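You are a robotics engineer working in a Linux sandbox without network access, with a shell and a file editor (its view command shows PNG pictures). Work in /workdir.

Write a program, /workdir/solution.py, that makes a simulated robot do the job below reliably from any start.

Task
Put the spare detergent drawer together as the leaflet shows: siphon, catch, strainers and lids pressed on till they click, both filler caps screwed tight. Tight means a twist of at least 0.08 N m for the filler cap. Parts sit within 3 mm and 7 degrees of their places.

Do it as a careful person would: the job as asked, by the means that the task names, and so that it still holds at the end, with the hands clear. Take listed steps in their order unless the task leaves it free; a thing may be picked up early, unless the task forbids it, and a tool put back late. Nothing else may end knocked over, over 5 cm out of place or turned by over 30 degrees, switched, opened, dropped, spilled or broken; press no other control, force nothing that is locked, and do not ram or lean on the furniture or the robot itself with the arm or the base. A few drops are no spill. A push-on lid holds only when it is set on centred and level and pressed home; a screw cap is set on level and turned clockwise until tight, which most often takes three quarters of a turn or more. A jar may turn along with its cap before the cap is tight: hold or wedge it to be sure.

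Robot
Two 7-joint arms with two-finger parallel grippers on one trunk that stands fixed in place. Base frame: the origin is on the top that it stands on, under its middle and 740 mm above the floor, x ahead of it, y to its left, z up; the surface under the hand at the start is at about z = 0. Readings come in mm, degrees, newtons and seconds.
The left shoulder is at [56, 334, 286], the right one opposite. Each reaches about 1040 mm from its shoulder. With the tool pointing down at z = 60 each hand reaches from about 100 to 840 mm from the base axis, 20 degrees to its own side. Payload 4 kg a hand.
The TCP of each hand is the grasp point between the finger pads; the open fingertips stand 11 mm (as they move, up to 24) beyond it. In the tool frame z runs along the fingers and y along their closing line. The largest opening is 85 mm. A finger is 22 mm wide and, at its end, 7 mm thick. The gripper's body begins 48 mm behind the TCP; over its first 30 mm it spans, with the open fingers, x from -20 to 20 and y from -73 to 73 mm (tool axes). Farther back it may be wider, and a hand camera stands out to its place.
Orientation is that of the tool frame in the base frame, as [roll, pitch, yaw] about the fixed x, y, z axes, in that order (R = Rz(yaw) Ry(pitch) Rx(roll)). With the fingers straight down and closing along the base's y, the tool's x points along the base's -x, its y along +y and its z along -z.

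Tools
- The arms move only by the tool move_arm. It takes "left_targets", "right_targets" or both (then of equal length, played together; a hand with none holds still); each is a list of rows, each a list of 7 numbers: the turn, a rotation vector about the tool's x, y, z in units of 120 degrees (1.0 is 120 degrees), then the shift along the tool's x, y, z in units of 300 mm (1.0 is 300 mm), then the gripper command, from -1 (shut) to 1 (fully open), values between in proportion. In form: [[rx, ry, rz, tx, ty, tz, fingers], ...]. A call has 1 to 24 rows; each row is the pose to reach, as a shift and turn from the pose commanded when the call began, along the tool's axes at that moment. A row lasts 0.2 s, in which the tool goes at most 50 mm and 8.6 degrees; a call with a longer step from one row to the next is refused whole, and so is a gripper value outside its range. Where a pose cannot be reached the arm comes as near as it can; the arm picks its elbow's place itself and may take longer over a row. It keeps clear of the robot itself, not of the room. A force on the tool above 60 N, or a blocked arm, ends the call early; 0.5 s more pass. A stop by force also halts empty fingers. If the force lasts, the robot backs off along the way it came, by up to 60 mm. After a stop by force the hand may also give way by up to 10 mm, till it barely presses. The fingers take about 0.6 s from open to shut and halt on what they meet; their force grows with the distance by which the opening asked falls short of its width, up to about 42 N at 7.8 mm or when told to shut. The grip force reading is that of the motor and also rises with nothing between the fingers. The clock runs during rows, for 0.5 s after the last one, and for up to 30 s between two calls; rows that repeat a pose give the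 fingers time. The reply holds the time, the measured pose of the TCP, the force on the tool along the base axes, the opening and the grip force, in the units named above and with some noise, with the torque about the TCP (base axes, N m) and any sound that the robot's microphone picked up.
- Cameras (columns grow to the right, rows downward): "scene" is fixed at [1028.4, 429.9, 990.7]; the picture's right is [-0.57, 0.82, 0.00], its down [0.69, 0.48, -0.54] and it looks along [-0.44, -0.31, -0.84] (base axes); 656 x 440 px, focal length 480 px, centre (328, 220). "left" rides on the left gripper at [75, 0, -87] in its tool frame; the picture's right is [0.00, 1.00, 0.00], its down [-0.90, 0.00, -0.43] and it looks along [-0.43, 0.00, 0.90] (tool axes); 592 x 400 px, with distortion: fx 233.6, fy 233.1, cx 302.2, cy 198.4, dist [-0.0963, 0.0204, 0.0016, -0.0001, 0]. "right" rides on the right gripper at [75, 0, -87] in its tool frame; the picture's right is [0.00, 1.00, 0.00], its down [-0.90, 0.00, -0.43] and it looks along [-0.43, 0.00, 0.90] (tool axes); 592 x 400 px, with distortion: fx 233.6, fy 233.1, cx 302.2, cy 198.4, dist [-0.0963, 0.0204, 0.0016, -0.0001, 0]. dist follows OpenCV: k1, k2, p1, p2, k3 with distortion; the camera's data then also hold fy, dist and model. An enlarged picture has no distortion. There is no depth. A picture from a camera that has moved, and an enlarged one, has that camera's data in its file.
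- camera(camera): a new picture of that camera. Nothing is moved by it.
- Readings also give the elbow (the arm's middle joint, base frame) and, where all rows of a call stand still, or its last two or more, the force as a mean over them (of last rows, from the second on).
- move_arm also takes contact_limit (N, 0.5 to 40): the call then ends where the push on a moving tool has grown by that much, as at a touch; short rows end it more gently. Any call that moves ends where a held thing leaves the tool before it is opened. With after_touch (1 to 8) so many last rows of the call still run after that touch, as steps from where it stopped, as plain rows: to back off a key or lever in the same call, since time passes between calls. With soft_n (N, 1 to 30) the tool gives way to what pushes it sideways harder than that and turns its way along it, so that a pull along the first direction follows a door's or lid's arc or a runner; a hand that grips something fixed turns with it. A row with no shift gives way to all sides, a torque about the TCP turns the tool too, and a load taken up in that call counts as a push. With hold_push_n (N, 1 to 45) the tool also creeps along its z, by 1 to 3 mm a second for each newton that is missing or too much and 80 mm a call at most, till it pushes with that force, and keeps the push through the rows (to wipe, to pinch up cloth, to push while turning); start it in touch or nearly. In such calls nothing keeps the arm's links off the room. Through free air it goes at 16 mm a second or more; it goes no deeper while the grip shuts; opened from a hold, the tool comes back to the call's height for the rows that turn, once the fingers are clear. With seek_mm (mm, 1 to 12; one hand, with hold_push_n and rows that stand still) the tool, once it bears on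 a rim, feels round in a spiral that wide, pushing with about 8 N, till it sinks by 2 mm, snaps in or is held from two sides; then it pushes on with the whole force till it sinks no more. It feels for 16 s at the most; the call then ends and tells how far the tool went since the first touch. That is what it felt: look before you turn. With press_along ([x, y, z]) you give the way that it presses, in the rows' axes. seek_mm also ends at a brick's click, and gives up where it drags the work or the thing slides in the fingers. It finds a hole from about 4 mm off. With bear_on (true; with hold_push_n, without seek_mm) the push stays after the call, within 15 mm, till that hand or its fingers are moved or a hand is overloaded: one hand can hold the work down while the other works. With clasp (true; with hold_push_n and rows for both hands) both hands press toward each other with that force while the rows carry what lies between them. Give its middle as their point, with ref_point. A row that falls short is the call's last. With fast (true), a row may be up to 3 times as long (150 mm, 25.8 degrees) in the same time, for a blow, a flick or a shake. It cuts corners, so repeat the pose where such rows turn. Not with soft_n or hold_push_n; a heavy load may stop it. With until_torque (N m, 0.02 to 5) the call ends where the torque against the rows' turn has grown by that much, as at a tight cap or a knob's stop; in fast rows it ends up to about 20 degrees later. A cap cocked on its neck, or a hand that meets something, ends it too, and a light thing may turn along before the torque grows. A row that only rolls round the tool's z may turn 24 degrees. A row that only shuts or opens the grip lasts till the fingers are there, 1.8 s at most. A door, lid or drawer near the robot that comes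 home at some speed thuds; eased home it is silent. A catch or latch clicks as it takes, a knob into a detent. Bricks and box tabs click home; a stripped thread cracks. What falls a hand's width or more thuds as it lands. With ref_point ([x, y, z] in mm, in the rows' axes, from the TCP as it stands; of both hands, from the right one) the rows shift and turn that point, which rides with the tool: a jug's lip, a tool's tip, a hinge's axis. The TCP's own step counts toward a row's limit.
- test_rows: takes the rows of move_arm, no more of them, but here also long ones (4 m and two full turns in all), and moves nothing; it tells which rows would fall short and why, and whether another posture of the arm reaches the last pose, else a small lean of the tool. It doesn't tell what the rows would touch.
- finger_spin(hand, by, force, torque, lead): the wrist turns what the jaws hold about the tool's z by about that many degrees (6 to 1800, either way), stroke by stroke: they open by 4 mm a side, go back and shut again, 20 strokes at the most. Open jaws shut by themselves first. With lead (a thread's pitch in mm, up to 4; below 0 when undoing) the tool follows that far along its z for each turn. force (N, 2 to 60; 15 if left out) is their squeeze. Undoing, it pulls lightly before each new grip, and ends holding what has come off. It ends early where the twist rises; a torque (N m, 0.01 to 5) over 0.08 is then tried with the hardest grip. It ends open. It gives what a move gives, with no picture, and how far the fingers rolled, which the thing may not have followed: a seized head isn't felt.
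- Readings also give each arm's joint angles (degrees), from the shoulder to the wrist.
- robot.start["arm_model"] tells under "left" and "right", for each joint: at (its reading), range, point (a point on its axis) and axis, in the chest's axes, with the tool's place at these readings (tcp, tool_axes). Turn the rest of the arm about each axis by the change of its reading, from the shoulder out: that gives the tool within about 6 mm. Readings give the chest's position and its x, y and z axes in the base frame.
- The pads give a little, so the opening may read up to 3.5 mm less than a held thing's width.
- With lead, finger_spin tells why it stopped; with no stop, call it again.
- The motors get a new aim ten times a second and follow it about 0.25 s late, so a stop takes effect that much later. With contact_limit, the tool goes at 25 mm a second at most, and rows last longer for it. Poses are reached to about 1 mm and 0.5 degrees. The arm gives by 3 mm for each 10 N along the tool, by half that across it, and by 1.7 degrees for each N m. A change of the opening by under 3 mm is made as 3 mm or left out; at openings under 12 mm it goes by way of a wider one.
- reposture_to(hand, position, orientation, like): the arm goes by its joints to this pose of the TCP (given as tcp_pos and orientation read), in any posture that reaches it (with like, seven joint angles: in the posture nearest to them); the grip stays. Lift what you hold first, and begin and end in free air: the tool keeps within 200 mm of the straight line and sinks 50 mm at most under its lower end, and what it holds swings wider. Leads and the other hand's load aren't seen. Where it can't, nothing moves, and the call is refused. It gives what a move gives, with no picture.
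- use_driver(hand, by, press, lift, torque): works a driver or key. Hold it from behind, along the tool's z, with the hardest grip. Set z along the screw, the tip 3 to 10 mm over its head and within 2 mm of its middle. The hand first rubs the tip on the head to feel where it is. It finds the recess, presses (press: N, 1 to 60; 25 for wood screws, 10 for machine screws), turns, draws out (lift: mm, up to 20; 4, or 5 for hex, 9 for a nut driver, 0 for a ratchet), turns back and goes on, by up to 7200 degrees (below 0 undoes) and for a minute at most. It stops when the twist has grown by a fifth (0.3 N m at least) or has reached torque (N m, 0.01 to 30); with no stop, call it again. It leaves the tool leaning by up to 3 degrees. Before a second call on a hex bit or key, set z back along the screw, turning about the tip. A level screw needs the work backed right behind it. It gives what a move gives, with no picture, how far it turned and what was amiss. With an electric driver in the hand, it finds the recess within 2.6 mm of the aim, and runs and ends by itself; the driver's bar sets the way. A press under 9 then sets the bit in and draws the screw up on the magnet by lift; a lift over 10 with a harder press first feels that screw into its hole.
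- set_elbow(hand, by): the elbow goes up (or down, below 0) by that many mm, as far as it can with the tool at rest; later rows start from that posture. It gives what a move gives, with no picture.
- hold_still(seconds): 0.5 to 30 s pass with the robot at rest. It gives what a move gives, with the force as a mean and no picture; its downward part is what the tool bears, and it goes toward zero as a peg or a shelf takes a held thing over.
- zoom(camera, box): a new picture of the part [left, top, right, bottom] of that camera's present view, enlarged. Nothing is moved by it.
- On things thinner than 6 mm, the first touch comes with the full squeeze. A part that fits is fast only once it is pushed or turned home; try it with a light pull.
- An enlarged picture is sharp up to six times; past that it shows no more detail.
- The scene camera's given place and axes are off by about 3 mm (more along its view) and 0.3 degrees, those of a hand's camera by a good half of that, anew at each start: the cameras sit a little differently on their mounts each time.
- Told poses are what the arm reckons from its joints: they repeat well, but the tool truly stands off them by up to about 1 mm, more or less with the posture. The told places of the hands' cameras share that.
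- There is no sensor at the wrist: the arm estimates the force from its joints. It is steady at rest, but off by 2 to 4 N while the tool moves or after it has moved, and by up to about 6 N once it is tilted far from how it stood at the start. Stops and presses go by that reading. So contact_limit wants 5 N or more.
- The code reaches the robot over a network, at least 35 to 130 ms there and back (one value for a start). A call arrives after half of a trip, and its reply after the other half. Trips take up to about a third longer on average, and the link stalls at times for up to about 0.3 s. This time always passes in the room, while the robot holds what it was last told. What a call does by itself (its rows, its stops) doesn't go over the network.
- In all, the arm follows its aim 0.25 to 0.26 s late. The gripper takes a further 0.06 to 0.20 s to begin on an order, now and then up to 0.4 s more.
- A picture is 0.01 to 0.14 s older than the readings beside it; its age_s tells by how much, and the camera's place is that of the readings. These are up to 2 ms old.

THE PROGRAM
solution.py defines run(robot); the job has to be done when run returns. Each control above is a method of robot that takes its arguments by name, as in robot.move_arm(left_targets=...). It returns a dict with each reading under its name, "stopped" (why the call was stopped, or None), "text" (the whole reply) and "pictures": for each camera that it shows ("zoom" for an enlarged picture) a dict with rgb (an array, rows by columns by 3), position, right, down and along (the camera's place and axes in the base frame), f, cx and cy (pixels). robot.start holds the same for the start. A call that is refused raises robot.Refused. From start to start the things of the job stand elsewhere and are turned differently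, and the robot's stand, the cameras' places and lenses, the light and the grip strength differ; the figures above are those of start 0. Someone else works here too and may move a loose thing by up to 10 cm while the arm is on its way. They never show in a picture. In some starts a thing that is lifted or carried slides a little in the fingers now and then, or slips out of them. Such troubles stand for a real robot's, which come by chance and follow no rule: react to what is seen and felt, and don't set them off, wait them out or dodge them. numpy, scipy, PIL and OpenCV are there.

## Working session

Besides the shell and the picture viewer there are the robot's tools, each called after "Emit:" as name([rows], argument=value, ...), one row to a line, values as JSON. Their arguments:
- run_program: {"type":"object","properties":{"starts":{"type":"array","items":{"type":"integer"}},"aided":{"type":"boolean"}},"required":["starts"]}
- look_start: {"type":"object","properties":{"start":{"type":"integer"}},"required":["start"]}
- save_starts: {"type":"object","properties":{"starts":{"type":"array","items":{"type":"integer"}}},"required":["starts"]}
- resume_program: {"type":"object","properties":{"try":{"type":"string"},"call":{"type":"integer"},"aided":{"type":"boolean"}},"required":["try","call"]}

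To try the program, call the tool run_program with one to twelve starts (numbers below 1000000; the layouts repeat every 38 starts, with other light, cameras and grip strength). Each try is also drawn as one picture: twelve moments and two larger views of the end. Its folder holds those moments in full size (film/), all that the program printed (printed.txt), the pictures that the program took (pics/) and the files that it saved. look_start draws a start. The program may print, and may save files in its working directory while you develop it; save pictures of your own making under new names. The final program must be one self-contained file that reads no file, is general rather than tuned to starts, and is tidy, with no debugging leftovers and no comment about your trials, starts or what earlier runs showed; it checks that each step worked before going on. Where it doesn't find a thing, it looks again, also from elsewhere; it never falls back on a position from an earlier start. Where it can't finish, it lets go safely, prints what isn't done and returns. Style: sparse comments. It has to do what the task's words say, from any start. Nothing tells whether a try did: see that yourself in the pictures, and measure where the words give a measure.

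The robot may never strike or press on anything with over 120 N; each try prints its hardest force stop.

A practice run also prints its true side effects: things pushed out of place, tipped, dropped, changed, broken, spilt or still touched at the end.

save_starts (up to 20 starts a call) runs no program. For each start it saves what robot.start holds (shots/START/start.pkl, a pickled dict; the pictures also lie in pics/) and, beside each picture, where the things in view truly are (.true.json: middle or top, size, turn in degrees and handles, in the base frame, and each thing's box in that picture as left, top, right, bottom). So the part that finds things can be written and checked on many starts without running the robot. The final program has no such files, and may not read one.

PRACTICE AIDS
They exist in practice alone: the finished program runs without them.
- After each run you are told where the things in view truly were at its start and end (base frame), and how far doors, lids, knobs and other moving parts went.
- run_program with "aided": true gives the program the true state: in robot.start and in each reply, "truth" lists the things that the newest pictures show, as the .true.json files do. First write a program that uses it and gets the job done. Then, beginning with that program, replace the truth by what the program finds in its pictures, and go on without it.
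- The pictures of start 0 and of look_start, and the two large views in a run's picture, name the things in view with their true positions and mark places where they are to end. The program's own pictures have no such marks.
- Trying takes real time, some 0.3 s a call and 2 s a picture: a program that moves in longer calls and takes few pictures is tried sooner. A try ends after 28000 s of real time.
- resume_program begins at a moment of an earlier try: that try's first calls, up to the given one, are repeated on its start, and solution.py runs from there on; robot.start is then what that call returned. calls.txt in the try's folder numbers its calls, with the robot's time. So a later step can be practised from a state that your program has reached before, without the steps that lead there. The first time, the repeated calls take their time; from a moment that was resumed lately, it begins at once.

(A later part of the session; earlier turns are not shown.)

```bash
cd /workdir && cat > t21.py <<'E'
exec(open('dev/off.py').read())
np.set_printoptions(precision=0,suppress=True,linewidth=200)
class Stop(Exception): pass
def probe(run,n):
    job=state(f'runs/{run}/state{n:04d}.pkl'); room=job.room
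    part=next(p for p in job.parts if not p.fast)
    def swing_call(self,tool,aim=None,**k):
        if tool!='reposture_to': print(tool); raise Stop
        goal=np.array(k['like']); path=np.linspace(self.q,goal,25); body=self.body(path); T=self.arm.forward(path)[2]
        print(run,n,self.name,'q',self.q,'->',goal,'tcp',self.T[:3,3],T[-1,:3,3])
        print('  other',self.other.q,self.other.T[:3,3])
        print('  gap other',body.gap(room.other_arm(self,0),150.))
        print('  gap fix  ',body.gap(room.fixtures,150.))
        links=self.arm.links(path)[0]
        own=[self.boxes().at(T[i]).gap(Boxes(links.poses[i,:8],links.half[:8],links.margin[:8]),150.)[0] for i in range(25)]
        print('  gap self ',np.array(own))
        P=T[:,:3,3]; u=unit(P[-1]-P[0]); s=np.clip((P-P[0])@u,0,np.linalg.norm(P[-1]-P[0])); print('  bow',np.linalg.norm(P-P[0]-s[:,None]*u,axis=1).max(),'sink',min(P[0,2],P[-1,2])-P[:,2].min(),'room',self.arm.room(path).min())
        raise Stop
    Hand.call=swing_call
    try: job.bring(part)
    except Stop: pass
for a in sys.argv[1:]:
    r,n=a.split(':'); probe(r,int(n))
E
export OPENBLAS_NUM_THREADS=1; python3 t21.py 028_start110:78 028_start85:217 028_start85:219 028_start95:310 028_start95:311 2>&1 | grep -v "^#"
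```

```text
028_start110 78 left q [ -22.  -16.    0.   74.   -2.   83. -144.] -> [   1.   25.   34.  134.    6.   66. -157.] tcp [385. 450. 612.] [107. 423. 167.]
  other [ 40.  38. -26.  62.   4.  98. 155.] [302.  74. 291.]
  gap other [150. 150. 150. 150. 150. 150. 150. 150. 150. 150. 150. 150. 150. 150. 150. 150. 150. 150. 150. 150. 150. 150. 150. 150. 150.]
  gap fix   [15. 15. 15. 15. 15. 15. 15. 15. 15. 15. 15. 15. 15. 15. 15. 15. 15. 15. 15. 15. 15. 15. 15. 15.  4.]
  gap self  [150. 150. 150. 150. 150. 150. 150. 150. 150. 150. 150. 150. 150. 143. 133. 123. 114. 104.  94.  85.  75.  66.  56.  47.  39.]
  bow 136.85953871493913 sink 0.0 room 10.95066490614991
028_start85 217 left q [ 130.   -4.  112.  121.  -58.   42. -160.] -> [ 67.  25.   0. 104.   0.  51. -77.] tcp [404.  16. 337.] [225. -58. 159.]
  other [ -9.  28.   2. 115. -69.  88. -24.] [ 419. -106.  327.]
  gap other [48. 42. 36. 32. 35. 44. 55. 62. 68. 65. 60. 55. 47. 45. 48. 53. 60. 63. 66. 72. 74. 66. 61. 61. 61.]
  gap fix   [16. 16. 16. 16. 16. 16. 15. 15. 15. 15. 15. 15. 15. 15. 15. 15. 15. 15. 15. 15. 15. 15. 15. 15. 15.]
  gap self  [150. 150. 150. 150. 150. 150. 150. 150. 150. 150. 150. 150. 150. 150. 150. 150. 150. 150. 150. 150. 150. 150. 150. 150. 150.]
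  bow 37.29389503301972 sink 0.0 room 15.099999999999994
028_start85 219 left q [ 130.   -4.  112.  121.  -58.   42. -160.] -> [  34.   32.   -0.   92.   -0.   57. -139.] tcp [402.  16. 337.] [460.  59. 159.]
  other [ -9.  28.   2. 115. -69.  88. -24.] [ 419. -106.  327.]
  gap other [48. 46. 45. 45. 47. 50. 53. 55. 57. 56. 53. 51. 52. 53. 57. 59. 59. 60. 61. 62. 66. 69. 74. 79. 84.]
  gap fix   [16. 16. 16. 16. 16. 16. 15. 15. 15. 15. 15. 15. 15. 15. 15. 15. 15. 15. 15. 15. 15. 15. 15. 15. 15.]
  gap self  [150. 150. 150. 150. 150. 150. 150. 150. 150. 150. 150. 150. 150. 150. 150. 150. 150. 150. 150. 150. 150. 150. 150. 150. 150.]
  bow 17.134826231733157 sink 0.0 room 15.099999999999994
028_start95 310 left q [ 76.  29.   1. 112.  77.  43. 106.] -> [69. 56. -0. 44. -0. 79. 21.] tcp [ 388. -111.  209.] [ 291. -288.  153.]
  other [-10. -11.   2.  67.  -7.  85.   8.] [ 434. -368.  633.]
  gap other [150. 150. 150. 150. 149. 142. 136. 131. 127. 123. 120. 119. 118. 117. 118. 119. 121. 123. 125. 129. 132. 136. 140. 144. 146.]
  gap fix   [15. 15. 15. 15. 15. 15. 15. 15. 15. 15. 15. 15. 15. 15. 15. 15. 15. 15. 15. 15. 15. 15. 15. 15. 15.]
  gap self  [150. 150. 150. 150. 150. 150. 150. 150. 150. 150. 150. 150. 150. 150. 150. 150. 150. 150. 150. 150. 150. 150. 150. 150. 150.]
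  bow 36.57294453381936 sink 2.361982451845506 room 33.400000000000006
028_start95 311 left q [ 76.  29.   1. 112.  77.  43. 106.] -> [69. 56. -0. 44. -0. 79. 21.] tcp [ 388. -110.  209.] [ 291. -288.  153.]
  other [-10. -11.   2.  67.  -7.  85.   8.] [ 435. -368.  632.]
  gap other [150. 150. 150. 150. 149. 142. 136. 131. 126. 123. 120. 118. 117. 117. 118. 119. 120. 123. 125. 128. 132. 136. 140. 143. 146.]
  gap fix   [15. 15. 15. 15. 15. 15. 15. 15. 15. 15. 15. 15. 15. 15. 15. 15. 15. 15. 15. 15. 15. 15. 15. 15. 15.]
  gap self  [150. 150. 150. 150. 150. 150. 150. 150. 150. 150. 150. 150. 150. 150. 150. 150. 150. 150. 150. 150. 150. 150. 150. 150. 150.]
  bow 36.57294453381936 sink 2.361982451845506 room 33.400000000000006
```

```bash
cd /workdir && cat dev/e5.py; cat > dev/e10.py <<'E'
def run(robot):
    job=restore(robot,STATE); h=job.hands[0]; q0=h.q.copy(); goal=np.array([69.,56,0,44,0,79,21])
    def go(q,like=True):
        T=h.arm.forward(q)[2][0]; k=dict(like=list(map(float,q))) if like else {}
        try:
            r=robot.reposture_to(hand='left',position=T[:3,3].tolist(),orientation=Rotation.from_matrix(T[:3,:3]).as_euler('xyz',degrees=True).tolist(),**k); h.read(r); print('ok ',np.round(q),np.round(h.q),r['stopped']); return True
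        except robot.Refused as e: print('REF',np.round(q),str(e)[:300]); return False
    def rows(q):
        T=h.arm.forward(q)[2][0]; h.aim=h.T
        print('   ',robot.test_rows(left_targets=h.rows(T))['text'][:500])
    rows(goal)
    for f in(1,.75,.5,.25):
        if go(q0+f*(goal-q0)):
            if f<1: go(goal)
            go(q0); break
    for j,d in((6,40),(6,85),(4,30),(0,-10)):
        g=goal.copy(); g[j]+=d
        if go(g): go(q0)
E
python3 dev/build.py dev/spy.py runs/028_start95/state0310.pkl dev/e10.py
```

```text
def run(robot):
    job=restore(robot,STATE)
    try:
        for p in job.parts: job.bring(p)
    except Exception: log(traceback.format_exc()[-500:])
```

Emit:
resume_program(try="028_start95", call=310)

```text
start 95: the program ran to its end; ended at 374 s after 13 calls; force stops 0; side effects: dose strainer0 is still touched; picture: runs/029_start95/film.png
truly, at the start (base frame, mm): detergent drawer tray middle [283.0, -342.0, 23.0], turned -90.0 degrees; drawer front middle [373.0, -540.0, 37.0], turned -90.0 degrees; detergent tank middle [131.0, -191.0, 30.0], turned 94.0 degrees; softener tank middle [28.0, -470.0, 30.0], turned 48.0 degrees; siphon cap middle [295.0, -551.0, 11.0], turned 32.0 degrees; release catch middle [48.0, -77.0, 9.0], turned -132.0 degrees; strainer middle [423.0, -139.0, 9.0], turned -36.0 degrees; detergent tank lid middle [260.0, -91.0, 11.0], turned 89.0 degrees; filler cap middle [438.0, 13.0, 8.0], turned 176.0 degrees; strainer middle [257.0, -741.0, 9.0], turned 32.0 degrees; softener tank lid middle [166.0, -607.0, 11.0], turned 96.0 degrees; filler cap middle [435.0, -557.0, 8.0], turned -143.0 degrees; dish brush middle [598.0, 180.0, 20.0], turned -82.0 degrees; catch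 block middle [378.0, -20.0, 9.0], turned -90.0 degrees; leaflet middle [598.0, -401.0, 133.0], turned -90.0 degrees
truly, at the end (base frame, mm): detergent drawer tray middle [284.0, -345.0, 23.0], turned -90.0 degrees; powder flap middle [282.0, -346.0, 36.0], turned -90.0 degrees; drawer front middle [373.0, -540.0, 37.0], turned -90.0 degrees; detergent tank middle [292.0, -290.0, 34.0], turned 90.0 degrees; softener tank middle [265.0, -402.0, 34.0], turned 90.0 degrees; siphon cap middle [363.0, -402.0, 36.0], turned -74.0 degrees; release catch middle [381.0, -346.0, 45.0], turned 89.0 degrees; strainer middle [411.0, -114.0, 188.0], turned -62.0 degrees; detergent tank lid middle [260.0, -91.0, 11.0], turned 89.0 degrees; filler cap middle [438.0, 13.0, 8.0], turned 176.0 degrees; strainer middle [257.0, -741.0, 9.0], turned 32.0 degrees; softener tank lid middle [166.0, -607.0, 11.0], turned 96.0 degrees; filler cap middle [435.0, -557.0, 8.0], turned -143.0 degrees; catch block middle [378.0, -20.0, 9.0], turned -90.0 degrees; leaflet middle [598.0, -401.0, 133.0], turned -90.0 degrees; dish brush middle [598.0, 180.0, 20.0], turned -82.0 degrees
    every row is in reach
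REF [69. 56.  0. 44.  0. 79. 21.] it found no way there; nothing moved
ok  [71. 49.  0. 61. 19. 70. 42.] [71. 49.  0. 61. 19. 70. 43.] None
ok  [69. 56.  0. 44.  0. 79. 21.] [68. 56. -2. 44.  2. 79. 20.] None
REF [ 76.  29.   1. 112.  77.  43. 106.] it found no way there; nothing moved
ok  [69. 56.  0. 44.  0. 79. 61.] [69. 56. -0. 44.  0. 79. 61.] None
ok  [ 76.  29.   1. 112.  77.  43. 106.] [ 75.  29.  -1. 112.  77.  44. 106.] None
ok  [ 69.  56.   0.  44.   0.  79. 106.] [ 68.  56.  -3.  43.   3.  80. 105.] None
ok  [ 76.  29.   1. 112.  77.  43. 106.] [ 75.  29.  -1. 112.  77.  44. 106.] None
ok  [69. 56.  0. 44. 30. 79. 21.] [70. 56.  2. 44. 28. 78. 22.] None
ok  [ 76.  29.   1. 112.  77.  43. 106.] [ 74.  29.  -2. 111.  77.  45. 106.] None
ok  [59. 56.  0. 44.  0. 79. 21.] [59. 56. -1. 44.  1. 79. 21.] None
ok  [ 76.  29.   1. 112.  77.  43. 106.] [ 74.  29.  -2. 112.  77.  44. 106.] None
```

```bash
cd /workdir && cat > t22.py <<'E'
exec(open('dev/off.py').read())
np.set_printoptions(precision=0,suppress=True,linewidth=200)
job=state('runs/028_start106/state0148.pkl'); room=job.room
part=next(p for p in job.parts if not p.fast); leg=Planner(room,part).next_leg(); h=leg.take.hand; q=leg.take.q[leg.index]
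print(h.name,h.q,q,h.T[:3,3],h.arm.forward(q)[2][0][:3,3],'other',h.other.q,h.other.T[:3,3])
ends=np.array([h.q,q]); b=h.body(ends)
print('obst',b.gap(room.obstacles(),99.),'other',b.gap(room.other_arm(h,0),199.),'wall',room.wall_gap(b),'low',lowest(b))
avoid=h.body(np.r_[np.linspace(h.q,q,4)[1:]]).flat(); o=h.other
R=room.refuges(o,avoid); print(len(R)); 
for r in R[:8]:
    e=np.array([o.q,r]); print(r,o.arm.forward(r)[2][0][:3,3],room.gap(o,e,room.obstacles()+room.other_arm(o,15)),room.route(o,r) is not None)
b=o.body(o.q); print('right now: obst',b.gap(room.obstacles(),99.),'other',b.gap(room.other_arm(o,0),199.),'wall',room.wall_gap(b),lowest(b))
print(room.floor_plan)
E
export OPENBLAS_NUM_THREADS=1; python3 t22.py; ./lg 028_start87 | sed -n '/insert drawer front/,$p' | grep -v " fit" | head -30 | cut -c1-250
```

```text
left [104.  38.  -4.  51.   5.  65.  88.] [  90.   50.   40.   98. -114.   21.   93.] [-125. -353.  345.] [ 376. -305.  118.] other [42. 33. -2. 90.  3. 57. 44.] [423.   1. 156.]
obst [15. 15.] other [116.  75.] wall [ 88. 211.] low [312.  93.]
0
right now: obst [15.] other [116.] wall [260.] [131.]
[[ -50.  330.]
 [ -50. -330.]
 [ -35. -385.]
 [   5. -425.]
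 [ 222. -525.]
 [ 287. -543.]
 [ 352. -525.]
 [ 742. -300.]
 [ 743. -300.]
 [ 743. -299.]
 [ 767.  110.]
 [ 767.  110.]
 [ 620.  367.]
 [ 573.  415.]
 [ 495.  444.]
 [ 260.  525.]
 [ 222.  535.]
 [ 185.  525.]
 [   5.  425.]
 [ -35.  385.]]
 793.2 #610 insert drawer front
 804.1 TROUBLE the left hand did not arrive: out of reach
 804.1 #620 recover drawer front
 806.5 TROUBLE the left hand did not arrive: out of reach
 806.5 #622 withdraw
 806.5 #622 set_down drawer front cost 17 left
 825.5 #626 cont=6 off [-182 175.3 9 ] F [-0.1 -0.9 -1.1] M [0.25, 0.0, -0.07] o 12.0
 828.6 cpu 86.475490576
```

```bash
cd /workdir && ./lg 028_start95 220| sed -n '/#391 insert/,$p' | grep -v " fit" | head -32
```

```text
 413.7 #391 insert strainer of the softener tank
 413.7 #391 make_way right
 433.4 #404 cont=6 off [-0.1 -0.3 7.8] F [ 1.9 -2.3 1.5] M [0.3, 0.27, 0.09] o 17.7
 434.6 #405 cont=8 off [ 0.1 -0.2 2.7] F [1.3 0.1 5 ] M [0.27, 0.35, -0.06] o 17.7
 434.6 #405 press left
 436.8 #406 hold=15 off [1.7 0.4 2.3] F [-0.3 3.9 15.2] M [0.29, 0.3, -0.06] o 17.7
 439.0 #407 hold=25 off [5 1.3 1.9] F [-1.4 6.3 24.6] M [0.21, 0.32, -0.07] o 17.3
 441.2 #408 move_arm {'heard': 'snap'}
 441.2 #408 hold=35 off [8.6 2.4 0.8] F [-1.7 7.1 34.3] M [0.14, 0.27, 0.03] o 17.3
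 442.8 #409 hold=1 off [4.6 1.3 0.9] F [ 2.2 -4.3 3.6] M [-0.08, 0.14, -0.05] o 17.3
 445.7 TROUBLE the left hand did not arrive: out of reach
 445.7 #411 recover strainer of the softener tank
 445.7 #411 take strainer of the softener tank cost 7 left
 447.8 scan left strainer of:+0.27 d=[ 0.2 -1 0 ] a=0
 455.4 #423 insert strainer of the softener tank
 458.6 #428 insert strainer of the softener tank
 462.6 TROUBLE the left hand did not arrive: out of reach
 462.6 #434 recover strainer of the softener tank
 465.2 TROUBLE the left hand did not arrive: out of reach
 465.2 #436 withdraw
 465.2 #436 set_down strainer of the softener tank cost 19 left
 478.5 #439 cont=6 off [-510.6 40.4 -4.5] F [ 1.2 -1.8 -0.8] M [0.06, 0.37, 0.03] o 17.3
 481.5 cpu 65.967197293
```

```bash
cd /workdir && cat > t23.py <<'E'
exec(open('dev/off.py').read())
np.set_printoptions(precision=0,suppress=True,linewidth=200)
for a in sys.argv[1:]:
    r,n=a.split(':'); job=state(f'runs/028_start{r}/state{int(n):04d}.pkl')
    for h in job.hands: print(a,h.name,h.q,h.T[:3,3],'tilt',np.degrees(np.arccos(-h.T[2,2])).round(),'aim',h.aim[:3,3],h.load and h.load.name)
print(h.arm.limits.T,h.arm.upper,h.arm.fore,h.arm.hand)
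E
export OPENBLAS_NUM_THREADS=1; python3 t23.py 87:620 87:622 95:411 95:434 95:436; ./lg 028_start87 | sed -n '/insert drawer front/,$p' | head -12 | cut -c1-150; sed -n '610,622p' runs/028_start87/calls.txt | tr '\n' ';'
```

```text
87:620 left [77. 37. -1. 96. -5. 32. 17.] [ 154. -221.  109.] tilt 15.0 aim [ 154. -221.  109.] drawer front
87:620 right [ 21. -12.  -1.  71.  -1.  69. -62.] [ 448. -164.  670.] tilt 52.0 aim [ 448. -164.  670.] None
87:622 left [77. 32. -2. 94. -4. 41. 16.] [ 154. -215.  166.] tilt 15.0 aim [ 154. -215.  166.] drawer front
87:622 right [ 21. -12.  -1.  71.  -1.  69. -62.] [ 448. -164.  670.] tilt 52.0 aim [ 448. -164.  670.] None
95:411 left [72. 62. -1. 33. -4. 70. 19.] [ 266. -403.  152.] tilt 15.0 aim [ 266. -403.  152.] None
95:411 right [  11.  -15.   -0.   78.  -35.   80. -151.] [354. -92. 635.] tilt 50.0 aim [354. -92. 635.] None
95:434 left [71. 64. -2. 40. -2. 60. 19.] [ 280. -410.   97.] tilt 17.0 aim [ 280. -410.   97.] strainer of the softener tank
95:434 right [  11.  -15.   -0.   78.  -35.   80. -151.] [354. -92. 635.] tilt 50.0 aim [354. -92. 635.] None
95:436 left [71. 64. -2. 34. -3. 67. 19.] [ 280. -408.  137.] tilt 16.0 aim [ 280. -408.  137.] strainer of the softener tank
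95:436 right [  11.  -15.   -0.   78.  -35.   80. -151.] [354. -92. 635.] tilt 50.0 aim [354. -92. 635.] None
[[-175. -126. -175.    2. -175. -117. -175.]
 [ 175.  126.  175.  145.  175.  117.  175.]] 420.7730866416645 314.36435889465895 309.4999998055183
 793.2 #610 insert drawer front
 797.9 fit208 load drawer front s=0.65 n=363 d=[-0.3 -0.7 0 ] r=[-0.1 -0.2 0.1]
 797.9 fit209 load drawer front s=0.64 n=363 d=[-0.3 -0.6 0.5] r=[0.2 -0.4 0.1]
 797.9 fit210 drawer s=0.75 n=1086 d=[-0.2 -0.2 -0.2] r=[-0.1 0 0.2]
 801.2 fit211 load drawer front s=0.67 n=363 d=[-0.2 -0.7 0 ] r=[-0.2 -0.2 0.1]
 801.2 fit212 load drawer front s=0.68 n=347 d=[-0.2 -0.8 -0.1] r=[-2.8 -0.3 0.2]
 801.2 fit213 drawer s=0.78 n=1026 d=[0 -0.2 -0.3] r=[0 0 0]
 804.1 TROUBLE the left hand did not arrive: out of reach
 804.1 #620 recover drawer front
 806.5 TROUBLE the left hand did not arrive: out of reach
 806.5 #622 withdraw
 806.5 #622 set_down drawer front cost 17 left
610 793.4 s zoom;611 797.9 s reposture_to;612 798.0 s zoom;613 798.3 s zoom;614 798.4 s zoom;615 799.8 s move_arm;616 801.2 s move_arm;617 801.3 s zoom;618 801.6 s zoom;619 801.8 s zoom;620 804.1 s move_arm;621 805.5 s move_arm;622 806.5 s move_arm;
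```

```bash
cd /workdir && for s in 78 80; do echo == $s; ./tr 028_start$s 130 | awk '/!!/&&!f{f=NR} {a[NR]=$0} END{for(i=f-3;i<=f+26&&i<=NR;i++)print a[i]}'; done
```

```text
== 78
 46.8 #68 make_way right
 71.4 #90 take release catch cost 11 left
 91.5 #108 insert release catch
 139.6 !! release catch does not go into its place
 139.6 #142 recover release catch
 142.4 #144 insert release catch
 182.3 !! release catch does not go into its place
 182.3 #177 recover release catch
 184.8 #179 insert release catch
 224.8 !! release catch does not go into its place
 224.8 #212 recover release catch
 227.2 #214 insert release catch
 266.7 !! release catch does not go into its place
 266.7 #247 recover release catch
 269.1 #249 insert release catch
 309.2 !! release catch does not go into its place
 309.2 #282 recover release catch
 311.7 #284 insert release catch
 351.1 !! release catch does not go into its place
 351.1 #317 recover release catch
 353.6 #319 insert release catch
 391.9 !! release catch does not go into its place
 391.9 #352 recover release catch
 394.4 #354 insert release catch
 432.4 !! release catch does not go into its place
 432.4 #387 recover release catch
 434.9 #389 insert release catch
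 473.5 !! release catch does not go into its place
 473.5 #422 withdraw
 476.8 cpu 31.846896619
== 80
 178.3 #183 hand_over siphon cap
 178.3 #183 make_way left
 184.8 REFUSED reposture_to it found no way there; nothing moved
 184.8 !! reposture_to was refused: it found no way there; nothing moved
 184.8 #185 recover siphon cap
 186.2 #186 hand_over siphon cap
 204.3 #198 insert siphon cap
 204.3 #198 make_way right
 227.3 #218 take detergent tank cost 6 left
 240.2 #233 insert detergent tank
 240.2 #233 make_way right
 257.9 #251 take softener tank cost 7 right
 257.9 #251 make_way left
 280.2 #265 insert softener tank
 280.2 #265 make_way left
 295.9 #283 take strainer detergent tank cost 16 right
 311.4 #299 hand_over strainer detergent tank
 316.9 #301 reposture_to stopped (right hand): held thing left tool {'heard': 'thud'}
 316.9 !! right hand did not arrive: stopped (right hand): held thing left tool; commanded pose is now me
 316.9 #301 recover strainer detergent tank
 318.2 #302 search
 318.2 #302 make_way right
 328.6 #320 take strainer detergent tank cost 24 right
 344.0 #338 hand_over strainer detergent tank
 344.0 #338 make_way left
 365.3 #351 insert strainer detergent tank
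 365.3 #351 make_way right
 391.2 #369 move_arm stopped in row 9 (left hand): arm was blocked {'stops so far': 1}
 392.8 #370 move_arm {'stops so far': 1}
 392.8 !! strainer detergent tank does not click
```

```bash
cd /workdir && cat > dev/e11.py <<'E'
def run(robot):
    first=robot.start; job=restore(robot,STATE); h=job.hands[0]; h.read(first); h.other.read(first); h.aim=h.T; h.set_fingers(h.opening)
    print(h.q,h.T[:3,3])
    def tr(d):
        r=robot.test_rows(left_targets=h.rows(shifted(h.T,d),20)); print(d,r['text'][:420],{k:v for k,v in r.items() if k not in('text','pictures') and not k.startswith(('left','right','chest'))})
    tr([0,0,100]); tr([0,0,200]); tr([-200,0,0]); tr([-100,100,0])
    r=h.feel(shifted(h.T,[0,0,100])); print(r['text'][:900])
    r=h.feel(h.aim,stay=4); print(h.T[:3,3],h.q)
E
python3 dev/build.py dev/spy.py runs/028_start95/state0391.pkl dev/e11.py; ./lg 028_start80 | sed -n '/#351 insert/,$p' | head -40 | cut -c1-140; ./lg 028_start78 | sed -n '/#90 take/,/#142 rec/p' | cut -c1-130
```

```text
 365.3 #351 insert strainer of the detergent tank
 365.3 #351 make_way right
 371.8 fit101 load strainer s=0.48 n=187 d=[-1.5 -0.4 0.2] r=[-1 0.7 0 ]
 371.8 fit102 load strainer s=0.51 n=187 d=[-1.6 -0.1 0.3] r=[-1.3 0.4 -0.1]
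 371.8 fit103 load strainer s=0.51 n=180 d=[-1.6 -0.6 -0.1] r=[-0.9 0.4 -0.1]
 371.8 fit104 drawer s=0.74 n=906 d=[0.1 0.9 0.1] r=[0 -0.1 -0.2]
 371.8 fit105 drawer detergent tank s=0.74 n=272 d=[0.3 -0.1 0 ] r=[0 0 -0.1]
 375.1 fit106 load strainer s=0.40 n=109 d=[-1.3 0 0 ] r=[0 -0.7 0 ]
 375.1 fit107 load strainer s=0.36 n=109 d=[-0.9 0.1 0.1] r=[0 -1.6 -0.2]
 375.1 fit108 load strainer s=0.26 n=119 d=[-0.6 1 -5.1] r=[-22.4 -1.8 0.7]
 375.1 fit109 drawer s=0.75 n=814 d=[-0.5 0.2 0 ] r=[0 -0.1 0 ]
 375.1 fit110 drawer detergent tank s=0.60 n=216 d=[0.6 -0.1 0 ] r=[0 0 0]
 378.5 #363 cont=6 off [ 0.6 -0.1 8.4] F [-0.2 2.5 1.6] M [-0.2, -0.14, 0.04] o 17.7
 379.7 #364 cont=8 off [-0.3 -0.6 1.8] F [0.4 3.9 2.6] M [-0.4, 0.0, -0.1] o 17.7
 379.7 #364 press left
 381.8 #365 hold=15 off [-2 -0.6 1.6] F [ 0.1 7 14.2] M [-0.27, 0.22, -0.21] o 17.7
 384.0 #366 hold=25 off [-5.5 -1 0.4] F [-2.9 5.8 24.9] M [0.26, 0.13, -0.04] o 17.7
 386.2 #367 hold=35 off [-7.8 -1.6 0 ] F [-1.8 10.3 34.6] M [-0.02, 0.28, -0.11] o 17.7
 388.4 #368 hold=45 off [-9.8 -2.1 -1.5] F [-4 13.4 44.8] M [-0.22, 0.3, -0.1] o 17.7
 391.2 #369 move_arm stopped in row 9 (left hand): the arm was blocked {'stops so far': 1}
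 392.8 #370 move_arm {'stops so far': 1}
 392.8 #370 hold=1 off [-10.1 -1.7 1 ] F [1.5 1.6 0.4] M [-0.21, 0.13, -0.13] o 17.7
 392.8 TROUBLE the strainer of the detergent tank does not click
 392.8 #370 recover strainer of the detergent tank
 394.2 #371 move_arm {'stops so far': 1}
 395.3 #372 move_arm {'stops so far': 1}
 395.3 #372 insert strainer of the detergent tank
 396.3 #373 move_arm {'stops so far': 1}
 396.3 fit111 load strainer s=0.16 n=183 d=[-0.3 -0.7 0.4] r=[1.1 -0.1 0 ]
 396.3 fit112 load strainer s=0.49 n=180 d=[-1.4 1.4 2.3] r=[8.3 1.4 0 ]
 396.3 fit113 load strainer s=0.50 n=180 d=[-1.4 2 2.7] r=[7.8 1.5 0 ]
 396.3 fit114 drawer s=0.73 n=962 d=[1 -3.5 0 ] r=[0.1 -0.1 0 ]
 396.3 fit115 drawer detergent tank s=0.73 n=269 d=[0.4 -0.5 0 ] r=[0 0 -0.1]
 396.3 #376 set_down strainer of the detergent tank cost 21 left
 403.3 #377 reposture_to {'stops so far': 1}
 407.4 #378 reposture_to {'stops so far': 1}
 408.9 #379 move_arm {'stops so far': 1}
 411.7 #380 move_arm stopped in row 10 (left hand): TOUCH {'stops so far': 1}
 411.7 #380 cont=6 off [271.6 -2.5 -8.1] F [-0.6 1.6 0.7] M [-0.14, -0.12, 0.14] o 17.7
 412.9 #381 move_arm {'stops so far': 1}
 71.4 #90 take release catch cost 11 left
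 82.0 scan left release cat:+0.72 d=[-1.6 -0.4 0 ] a=0
 86.3 fit32 low s=0.79 w=0.75 d=[ 0.2 -0.1 -0.1]
 91.5 fit33 load release catch s=0.61 n=102 d=[0.7 2.2 -0.1] r=[0.4 -0.3 -0.3]
 91.5 fit34 load release catch s=0.74 n=102 d=[1 3 -2.3] r=[-2.4 0.2 -0.4]
 91.5 #108 insert release catch
 100.4 fit35 load release catch s=0.71 n=102 d=[-0.1 -0.1 -2.9] r=[-0.1 2.3 0.2]
 100.4 fit36 load release catch s=0.84 n=102 d=[1.6 0.2 -3.7] r=[-0.5 1 -0.2]
 100.4 fit37 drawer s=0.69 n=1053 d=[0.7 -0.1 -0.2] r=[0 0 0]
 103.3 fit38 load release catch s=0.78 n=102 d=[0 0 0] r=[0.1 0 -0.1]
 103.3 fit39 load release catch s=0.78 n=102 d=[0.2 0.1 -0.1] r=[0.2 0 0.1]
 103.3 fit40 drawer s=0.68 n=1052 d=[-0.1 -0.3 -0.3] r=[0 0 0]
 107.3 #120 cont=6 off [-0.2 0.1 14.9] F [ 0.6 -1.4 -0.1] M [0.24, 0.06, 0.02] o 26.0
 110.2 #122 cont=6 off [ 0.3 0.7 15 ] F [-0.4 -2.2 0.1] M [0.32, -0.12, 0.05] o 26.0
 113.1 #124 cont=6 off [-0.1 -0.5 15.1] F [-1.6 -1.1 0.7] M [0.21, -0.1, -0.06] o 26.0
 116.0 #126 cont=6 off [-0.3 -1.7 15.1] F [-1.4 -1.2 0.9] M [0.3, -0.1, 0.0] o 26.0
 119.1 #128 cont=6 off [ 0 1.2 14.8] F [-1.1 -0.9 0.3] M [0.31, -0.15, -0.03] o 26.0
 122.1 #130 cont=6 off [ 0.2 -0.4 15.2] F [-1.2 -1.8 1.1] M [0.36, -0.12, 0.01] o 26.0
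 125.0 #132 cont=6 off [ 0.4 -1.9 14.9] F [ 0 -2.2 0.2] M [0.38, -0.09, 0.01] o 26.0
 128.0 #134 cont=6 off [-0.4 0.8 14.9] F [-0.7 -0.1 0.6] M [0.09, -0.04, -0.19] o 26.0
 131.0 #136 cont=6 off [ 0.3 -0.8 15.1] F [-1.6 0.1 1.2] M [0.16, -0.05, -0.13] o 26.0
 133.8 #138 cont=6 off [-0.3 1.6 14.8] F [-0.2 -1.1 1.5] M [0.24, 0.09, -0.05] o 26.0
 136.8 #140 cont=6 off [ 0.4 0.3 15.2] F [-0.1 -0.2 -0.2] M [0.25, -0.08, -0.08] o 26.0
 139.6 #142 cont=6 off [0 -0.7 15.1] F [-1.4 -1.4 -0.9] M [0.22, -0.35, 0.02] o 26.0
 139.6 TROUBLE the release catch does not go into its place
 139.6 #142 recover release catch
```

Emit:
resume_program(try="028_start95", call=410)

```text
start 95: the program ran to its end; ended at 449 s after 6 calls; force stops 0; side effects: none; picture: runs/030_start95/film.png
truly, at the start (base frame, mm): detergent drawer tray middle [283.0, -342.0, 23.0], turned -90.0 degrees; drawer front middle [373.0, -540.0, 37.0], turned -90.0 degrees; detergent tank middle [131.0, -191.0, 30.0], turned 94.0 degrees; softener tank middle [28.0, -470.0, 30.0], turned 48.0 degrees; siphon cap middle [295.0, -551.0, 11.0], turned 32.0 degrees; release catch middle [48.0, -77.0, 9.0], turned -132.0 degrees; strainer middle [423.0, -139.0, 9.0], turned -36.0 degrees; detergent tank lid middle [260.0, -91.0, 11.0], turned 89.0 degrees; filler cap middle [438.0, 13.0, 8.0], turned 176.0 degrees; strainer middle [257.0, -741.0, 9.0], turned 32.0 degrees; softener tank lid middle [166.0, -607.0, 11.0], turned 96.0 degrees; filler cap middle [435.0, -557.0, 8.0], turned -143.0 degrees; dish brush middle [598.0, 180.0, 20.0], turned -82.0 degrees; catch block middle [378.0, -20.0, 9.0], turned -90.0 degrees; leaflet middle [598.0, -401.0, 133.0], turned -90.0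 degrees
truly, at the end (base frame, mm): detergent drawer tray middle [285.0, -352.0, 23.0], turned -90.0 degrees; powder flap middle [283.0, -353.0, 36.0], turned -90.0 degrees; drawer front middle [373.0, -540.0, 37.0], turned -90.0 degrees; detergent tank middle [293.0, -295.0, 34.0], turned 90.0 degrees; softener tank middle [267.0, -408.0, 34.0], turned 90.0 degrees; siphon cap middle [365.0, -409.0, 36.0], turned -74.0 degrees; release catch middle [382.0, -352.0, 45.0], turned 89.0 degrees; strainer middle [293.0, -295.0, 32.0], turned 91.0 degrees; detergent tank lid middle [260.0, -91.0, 11.0], turned 89.0 degrees; filler cap middle [438.0, 13.0, 8.0], turned 176.0 degrees; strainer middle [267.0, -408.0, 32.0], turned -77.0 degrees; softener tank lid middle [166.0, -607.0, 11.0], turned 96.0 degrees; filler cap middle [435.0, -557.0, 8.0], turned -143.0 degrees; leaflet middle [598.0, -401.0, 133.0], turned -90.0 degrees; catch block middle [378.0, -20.0, 9.0], turned -90.0 degrees
[71.5 66.5 -2.5 42.2 -2.9 57.1 19.8] [ 266.2 -401.6   55. ]
[0, 0, 100] every row is in reach {'stopped': None, 'every row is in reach': ''}
[0, 0, 200] every row is in reach {'stopped': None, 'every row is in reach': ''}
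[-200, 0, 0] left hand would fall short: row 6, 7, 8, 9, 10, 11 (row 6: the arm would meet the robot's body; short by 11.0 mm and 0.0 degrees; no clear posture reaches the last pose from here) {'stopped': None}
[-100, 100, 0] left hand would fall short: row 8 (row 8: the arm would meet the robot's body; short by 15.0 mm and 0.0 degrees; no clear posture reaches the last pose from here; it does with the tool turned by [-15.0, 0.0, 0.0] degrees about the base axes) {'stopped': None}
time: 446.9
left_tcp_pos: [265.9, -401.6, 155.0]
left_orientation: [-180.0, -15.0, -90.7]
left_force: [0.9, -2.9, -2.0]
left_moment: [0.16, 0.15, 0.01]
left_opening: 25.8
left_finger_force: 0.1
left_joint angles: [71.6, 61.9, -2.6, 33.8, -2.5, 70.1, 18.7]
left_elbow: [181.8, -20.1, 484.9]
right_tcp_pos: [354.6, -92.0, 634.6]
right_orientation: [165.6, 48.2, -140.9]
right_force: [1.6, -0.6, -2.8]
right_moment: [0.36, 0.1, -0.27]
right_opening: 25.2
right_finger_force: 0.0
right_joint angles: [10.8, -14.7, -0.7, 77.9, -34.5, 79.7, -151.4]
right_elbow: [-44.1, -355.1, 693.1]
left joints allow a turn about the tool's z of: [170.0, -200.0]
chest position: [0.0, -0.1, 285.8]
chest axes: [[1.0, 0.0, 0.0], [0.0, 1.0, 0.0], [0.0, 0.0, 1.0]]
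[ 266.  -402.   155.2] [71.6 61.9 -2.6 33.7 -2.5 70.1 18.7]
```

```bash
cd /workdir && python3 mont.py v/m.png 2 1 runs/028_start78/fit03{2,4,6,8}.jpg; python3 - <<'E'
import cv2,numpy as np
a=cv2.imread('/workdir/v/m.png'); b=cv2.imread('/workdir/runs/028_start78/fit040.jpg'); cv2.imwrite('/workdir/v/m.png',np.vstack([a[:,:1184],b[:,:1184]]))
E
grep calib runs/028_start*/log.txt | sed 's/runs.028_start//; s/.log.txt.*calibrate//; s/ r=.*//' | paste - - 
```

```text
104 s=0.83 n=171 d=[-2.5 0.1 -6.5]	104 s=0.83 n=171 d=[-2.5 0.1 -4. ]
104 s=0.83 n=171 d=[-2.5 0.1 -1.5]	104 s=0.83 n=171 d=[-2.5 0.2 1. ]
104 s=0.83 n=171 d=[-2.5 0.2 3.5]	104 s=0.67 n=166 d=[1.5 0.1 -4.3]
104 s=0.83 n=171 d=[1.5 0.1 -4. ]	104 s=0.83 n=171 d=[1.5 0.1 -1.5]
104 s=0.83 n=171 d=[1.5 0.1 1. ]	104 s=0.83 n=171 d=[1.5 0.2 3.5]
104 s=0.61 n=163 d=[-3.5 0.5 -1.7]	104 s=0.86 n=172 d=[-3.5 0.5 -4.3]
104 s=0.86 n=172 d=[-3.5 0.5 -1.8]	104 s=0.86 n=172 d=[-3.5 0.5 0.7]
104 s=0.86 n=172 d=[-3.5 0.5 3.2]	104 s=0.62 n=162 d=[0.4 0.5 -2.2]
104 s=0.86 n=172 d=[0.5 0.5 -4.3]	104 s=0.86 n=172 d=[0.5 0.5 -1.8]
104 s=0.86 n=172 d=[0.5 0.5 0.7]	104 s=0.86 n=172 d=[0.5 0.5 3.2]
106 s=0.87 n=166 d=[-0.7 0.6 -5.2]	106 s=0.87 n=166 d=[-0.7 0.6 -2.7]
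106 s=0.87 n=167 d=[-0.7 0.6 -0.2]	106 s=0.87 n=167 d=[-0.7 0.6 2.3]
106 s=0.87 n=167 d=[-0.7 0.6 4.8]	106 s=0.87 n=166 d=[3.3 0.6 -5.1]
106 s=0.87 n=166 d=[3.3 0.6 -2.7]	106 s=0.87 n=166 d=[3.3 0.6 -0.2]
106 s=0.87 n=167 d=[3.3 0.6 2.3]	106 s=0.59 n=178 d=[3.3 0.6 -2.2]
106 s=0.91 n=164 d=[-4.5 0.8 -2.3]	106 s=0.91 n=164 d=[-4.5 0.8 0.2]
106 s=0.91 n=164 d=[-4.5 0.8 2.7]	106 s=0.65 n=162 d=[-4.5 0.8 0.3]
106 s=0.61 n=163 d=[-4.5 0.8 -1.4]	106 s=0.91 n=164 d=[-0.5 0.8 -2.3]
106 s=0.91 n=164 d=[-0.5 0.8 0.2]	106 s=0.91 n=164 d=[-0.5 0.8 2.7]
106 s=0.91 n=164 d=[-0.5 0.8 5.2]	106 s=0.63 n=163 d=[-0.5 0.8 0.9]
110 s=0.69 n=166 d=[-1.  0.4 -4.4]	110 s=0.88 n=170 d=[-1.  0.4 -4.1]
110 s=0.88 n=170 d=[-1.  0.4 -1.6]	110 s=0.88 n=170 d=[-1.  0.4 0.8]
110 s=0.88 n=170 d=[-1.  0.4 3.3]	110 s=0.64 n=160 d=[3.  0.4 -1.6]
110 s=0.88 n=170 d=[3.  0.4 -4.1]	110 s=0.88 n=170 d=[3.  0.4 -1.6]
110 s=0.88 n=170 d=[3. 0.4 0.8]	110 s=0.88 n=170 d=[3. 0.4 3.3]
110 s=0.69 n=157 d=[-1.6 1.2 -0.5]	110 s=0.91 n=169 d=[-1.6 1.2 -3.8]
110 s=0.91 n=170 d=[-1.6 1.2 -1.3]	110 s=0.91 n=170 d=[-1.6 1.2 1.2]
110 s=0.91 n=170 d=[-1.6 1.2 3.7]	110 s=0.91 n=169 d=[2.4 1.2 -6.3]
110 s=0.91 n=169 d=[2.4 1.2 -3.8]	110 s=0.91 n=170 d=[2.4 1.2 -1.3]
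110 s=0.91 n=170 d=[2.4 1.2 1.2]	110 s=0.91 n=170 d=[2.4 1.2 3.7]
60 s=0.89 n=162 d=[-3.9 -0.4 -0.8]	60 s=0.89 n=162 d=[-3.9 -0.4 1.7]
60 s=0.89 n=162 d=[-3.9 -0.4 4.2]	60 s=0.64 n=171 d=[-3.9 -0.4 1.9]
60 s=0.59 n=166 d=[-3.9 -0.4 0.2]	60 s=0.89 n=162 d=[0.1 -0.4 -0.8]
60 s=0.89 n=162 d=[0.1 -0.4 1.7]	60 s=0.89 n=162 d=[0.1 -0.4 4.2]
60 s=0.64 n=171 d=[0.1 -0.4 1.6]	60 s=0.60 n=163 d=[0.1 -0.4 1.3]
60 s=0.89 n=168 d=[-2.5 0.4 -5.4]	60 s=0.89 n=168 d=[-2.5 0.4 -2.9]
60 s=0.89 n=168 d=[-2.5 0.4 -0.5]	60 s=0.89 n=168 d=[-2.5 0.4 2. ]
60 s=0.65 n=169 d=[-2.5 0.4 -2.4]	60 s=0.89 n=168 d=[1.5 0.4 -5.4]
60 s=0.89 n=168 d=[1.5 0.4 -2.9]	60 s=0.89 n=168 d=[1.5 0.4 -0.5]
60 s=0.89 n=167 d=[1.5 0.4 2. ]	60 s=0.89 n=168 d=[1.5 0.4 4.5]
76 s=0.91 n=155 d=[-3.6 2.8 -2.7]	76 s=0.91 n=155 d=[-3.6 2.8 -0.2]
76 s=0.91 n=155 d=[-3.6 2.8 2.3]	76 s=0.91 n=155 d=[-3.6 2.8 4.8]
76 s=0.43 n=172 d=[0. 0.4 1.7]	76 s=0.91 n=155 d=[0.4 2.8 -2.7]
76 s=0.91 n=155 d=[0.4 2.8 -0.2]	76 s=0.91 n=155 d=[0.4 2.8 2.3]
76 s=0.91 n=155 d=[0.4 2.8 4.8]	76 s=0.60 n=166 d=[0.4 2.8 0. ]
76 s=0.93 n=168 d=[-0.1 1.2 -6.3]	76 s=0.93 n=168 d=[-0.1 1.2 -3.8]
76 s=0.93 n=168 d=[-0.1 1.2 -1.3]	76 s=0.93 n=168 d=[-0.1 1.2 1.2]
76 s=0.93 n=168 d=[-0.1 1.2 3.7]	76 s=0.60 n=161 d=[0.3 -1.2 -0.9]
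76 s=0.93 n=168 d=[3.9 1.2 -3.8]	76 s=0.93 n=168 d=[3.9 1.2 -1.3]
76 s=0.93 n=168 d=[3.9 1.2 1.2]	76 s=0.93 n=168 d=[3.9 1.2 3.7]
78 s=0.86 n=164 d=[-4.8 0.6 -3. ]	78 s=0.86 n=164 d=[-4.8 0.6 -0.5]
78 s=0.86 n=164 d=[-4.7 0.6 2. ]	78 s=0.61 n=161 d=[-4.7 0.6 -2.5]
78 s=0.59 n=159 d=[-4.7 0.6 -2.1]	78 s=0.86 n=164 d=[-0.8 0.6 -3. ]
78 s=0.86 n=164 d=[-0.8 0.6 -0.5]	78 s=0.86 n=164 d=[-0.8 0.6 2. ]
78 s=0.86 n=164 d=[-0.8 0.6 4.5]	78 s=0.61 n=161 d=[-0.7 0.6 -0. ]
78 s=0.87 n=164 d=[-5.2 0. -2.6]	78 s=0.87 n=164 d=[-5.2 0. -0.1]
78 s=0.87 n=164 d=[-5.2 0.  2.4]	78 s=0.61 n=160 d=[-5.2 0.  0.1]
78 s=0.61 n=167 d=[-5.2 0.  0.7]	78 s=0.87 n=164 d=[-1.2 0. -2.6]
78 s=0.87 n=164 d=[-1.2 0. -0.1]	78 s=0.87 n=164 d=[-1.2 0.  2.4]
78 s=0.87 n=164 d=[-1.2 0.  4.9]	78 s=0.61 n=167 d=[-1.2 0.  0.7]
80 s=0.63 n=164 d=[-2.1 -0.7 -2.8]	80 s=0.84 n=171 d=[-2. -0.7 -5.1]
80 s=0.84 n=171 d=[-2. -0.7 -2.6]	80 s=0.84 n=171 d=[-2. -0.7 -0.1]
80 s=0.84 n=171 d=[-2. -0.7 2.4]	80 s=0.63 n=164 d=[1.9 -0.7 -3. ]
80 s=0.84 n=171 d=[1.9 -0.7 -5.1]	80 s=0.84 n=171 d=[1.9 -0.7 -2.6]
80 s=0.84 n=171 d=[1.9 -0.7 -0.1]	80 s=0.84 n=171 d=[1.9 -0.7 2.4]
80 s=0.72 n=165 d=[-1.5 0.3 -3.4]	80 s=0.87 n=169 d=[-1.5 0.3 -3.1]
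80 s=0.87 n=169 d=[-1.5 0.3 -0.6]	80 s=0.87 n=169 d=[-1.5 0.3 1.9]
80 s=0.87 n=169 d=[-1.5 0.3 4.4]	80 s=0.87 n=169 d=[2.5 0.3 -5.6]
80 s=0.87 n=169 d=[2.5 0.3 -3.1]	80 s=0.87 n=169 d=[2.5 0.3 -0.6]
80 s=0.87 n=169 d=[2.5 0.3 1.9]	80 s=0.87 n=169 d=[2.5 0.3 4.4]
85 s=0.64 n=158 d=[-1.6 -1.3 -1.2]	85 s=0.88 n=169 d=[-1.6 -1.3 -3.8]
85 s=0.88 n=169 d=[-1.6 -1.3 -1.3]	85 s=0.88 n=169 d=[-1.6 -1.3 1.1]
85 s=0.89 n=169 d=[-1.6 -1.3 3.6]	85 s=0.65 n=158 d=[2.4 -1.3 -1.1]
85 s=0.88 n=169 d=[2.4 -1.3 -3.8]	85 s=0.88 n=169 d=[2.4 -1.3 -1.3]
85 s=0.88 n=169 d=[2.4 -1.3 1.2]	85 s=0.88 n=169 d=[2.4 -1.3 3.6]
85 s=0.88 n=167 d=[-0.3 -0.8 -5.5]	85 s=0.88 n=167 d=[-0.3 -0.8 -3. ]
85 s=0.88 n=167 d=[-0.3 -0.8 -0.5]	85 s=0.88 n=167 d=[-0.3 -0.8 2. ]
85 s=0.88 n=167 d=[-0.3 -0.8 4.5]	85 s=0.64 n=152 d=[3.7 -0.9 1. ]
85 s=0.88 n=167 d=[3.7 -0.8 -3. ]	85 s=0.88 n=167 d=[3.7 -0.8 -0.5]
85 s=0.88 n=167 d=[3.7 -0.8 2. ]	85 s=0.88 n=167 d=[3.7 -0.8 4.5]
87 s=0.85 n=167 d=[-1.9 1.4 -5.2]	87 s=0.85 n=167 d=[-1.9 1.4 -2.7]
87 s=0.85 n=167 d=[-1.9 1.4 -0.2]	87 s=0.85 n=167 d=[-1.9 1.4 2.3]
87 s=0.85 n=167 d=[-1.9 1.4 4.8]	87 s=0.85 n=167 d=[2.1 1.4 -5.2]
87 s=0.85 n=167 d=[2.1 1.4 -2.7]	87 s=0.85 n=167 d=[2.1 1.4 -0.2]
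87 s=0.85 n=167 d=[2.1 1.4 2.3]	87 s=0.56 n=172 d=[2.1 1.5 -2.2]
87 s=0.72 n=164 d=[-1.2 0.2 -3.2]	87 s=0.89 n=167 d=[-1.2 0.2 -2.9]
87 s=0.89 n=167 d=[-1.2 0.2 -0.4]	87 s=0.89 n=167 d=[-1.2 0.2 2. ]
87 s=0.89 n=167 d=[-1.2 0.2 4.5]	87 s=0.89 n=167 d=[2.7 0.2 -5.4]
87 s=0.89 n=167 d=[2.8 0.2 -2.9]	87 s=0.89 n=167 d=[2.8 0.2 -0.5]
87 s=0.89 n=167 d=[2.8 0.2 2. ]	87 s=0.89 n=167 d=[2.8 0.2 4.5]
89 s=0.87 n=165 d=[-1.2 2.1 -4.4]	89 s=0.87 n=165 d=[-1.2 2.1 -1.9]
89 s=0.87 n=165 d=[-1.2 2.1 0.6]	89 s=0.87 n=165 d=[-1.2 2.1 3.1]
89 s=0.87 n=165 d=[-1.2 2.1 5.6]	89 s=0.87 n=165 d=[2.8 2.1 -4.4]
89 s=0.87 n=165 d=[2.8 2.1 -1.9]	89 s=0.87 n=165 d=[2.8 2.1 0.6]
89 s=0.87 n=165 d=[2.8 2.1 3.1]	89 s=0.61 n=171 d=[2.8 2.1 -1.8]
89 s=0.92 n=166 d=[-3.3 0.8 -4.1]	89 s=0.92 n=166 d=[-3.3 0.8 -1.6]
89 s=0.92 n=166 d=[-3.3 0.8 0.9]	89 s=0.92 n=166 d=[-3.3 0.8 3.4]
89 s=0.67 n=170 d=[-3.3 0.8 -1. ]	89 s=0.92 n=166 d=[0.7 0.9 -4.1]
89 s=0.92 n=166 d=[0.7 0.9 -1.6]	89 s=0.92 n=166 d=[0.7 0.9 0.9]
89 s=0.92 n=166 d=[0.7 0.9 3.4]	89 s=0.67 n=170 d=[0.7 0.9 -0.9]
91 s=0.63 n=165 d=[-2.4 -0.6 -3.6]	91 s=0.86 n=172 d=[-2.4 -0.6 -5.5]
91 s=0.86 n=172 d=[-2.4 -0.6 -3. ]	91 s=0.86 n=172 d=[-2.4 -0.6 -0.5]
91 s=0.86 n=172 d=[-2.4 -0.6 2. ]	91 s=0.63 n=165 d=[1.6 -0.6 -3.6]
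91 s=0.86 n=172 d=[1.6 -0.6 -5.5]	91 s=0.86 n=172 d=[1.6 -0.6 -3. ]
91 s=0.86 n=172 d=[1.6 -0.6 -0.5]	91 s=0.86 n=172 d=[1.6 -0.6 2. ]
91 s=0.93 n=162 d=[-4.7 -1.4 -1.5]	91 s=0.93 n=162 d=[-4.7 -1.4 1. ]
91 s=0.93 n=162 d=[-4.7 -1.4 3.5]	91 s=0.93 n=162 d=[-4.7 -1.4 5.9]
91 s=0.65 n=166 d=[-4.6 -1.4 1.8]	91 s=0.93 n=162 d=[-0.7 -1.4 -1.5]
91 s=0.93 n=162 d=[-0.7 -1.4 1. ]	91 s=0.93 n=162 d=[-0.7 -1.4 3.5]
91 s=0.64 n=164 d=[-0.6 -1.4 -1. ]	91 s=0.64 n=164 d=[-0.7 -1.4 1.5]
95 s=0.84 n=165 d=[-1.9 0.2 -3.9]	95 s=0.84 n=166 d=[-1.9 0.2 -1.4]
95 s=0.84 n=166 d=[-1.9 0.2 1.1]	95 s=0.84 n=166 d=[-1.9 0.2 3.6]
95 s=0.56 n=177 d=[-1.9 0.2 -0.8]	95 s=0.84 n=165 d=[2.1 0.2 -3.9]
95 s=0.84 n=166 d=[2.1 0.2 -1.4]	95 s=0.84 n=166 d=[2.1 0.2 1.1]
95 s=0.84 n=166 d=[2.1 0.2 3.6]	95 s=0.56 n=177 d=[2.1 0.2 -0.8]
95 s=0.91 n=169 d=[-4.2 0.7 -4.5]	95 s=0.91 n=169 d=[-4.2 0.7 -2.1]
95 s=0.91 n=169 d=[-4.2 0.7 0.4]	95 s=0.91 n=169 d=[-4.2 0.7 2.9]
95 s=0.68 n=163 d=[-4.2 0.7 -1.5]	95 s=0.91 n=169 d=[-0.2 0.7 -4.5]
95 s=0.91 n=169 d=[-0.2 0.7 -2.1]	95 s=0.91 n=169 d=[-0.2 0.7 0.4]
95 s=0.91 n=169 d=[-0.2 0.7 2.9]	95 s=0.68 n=163 d=[-0.2 0.7 -1.5]
```

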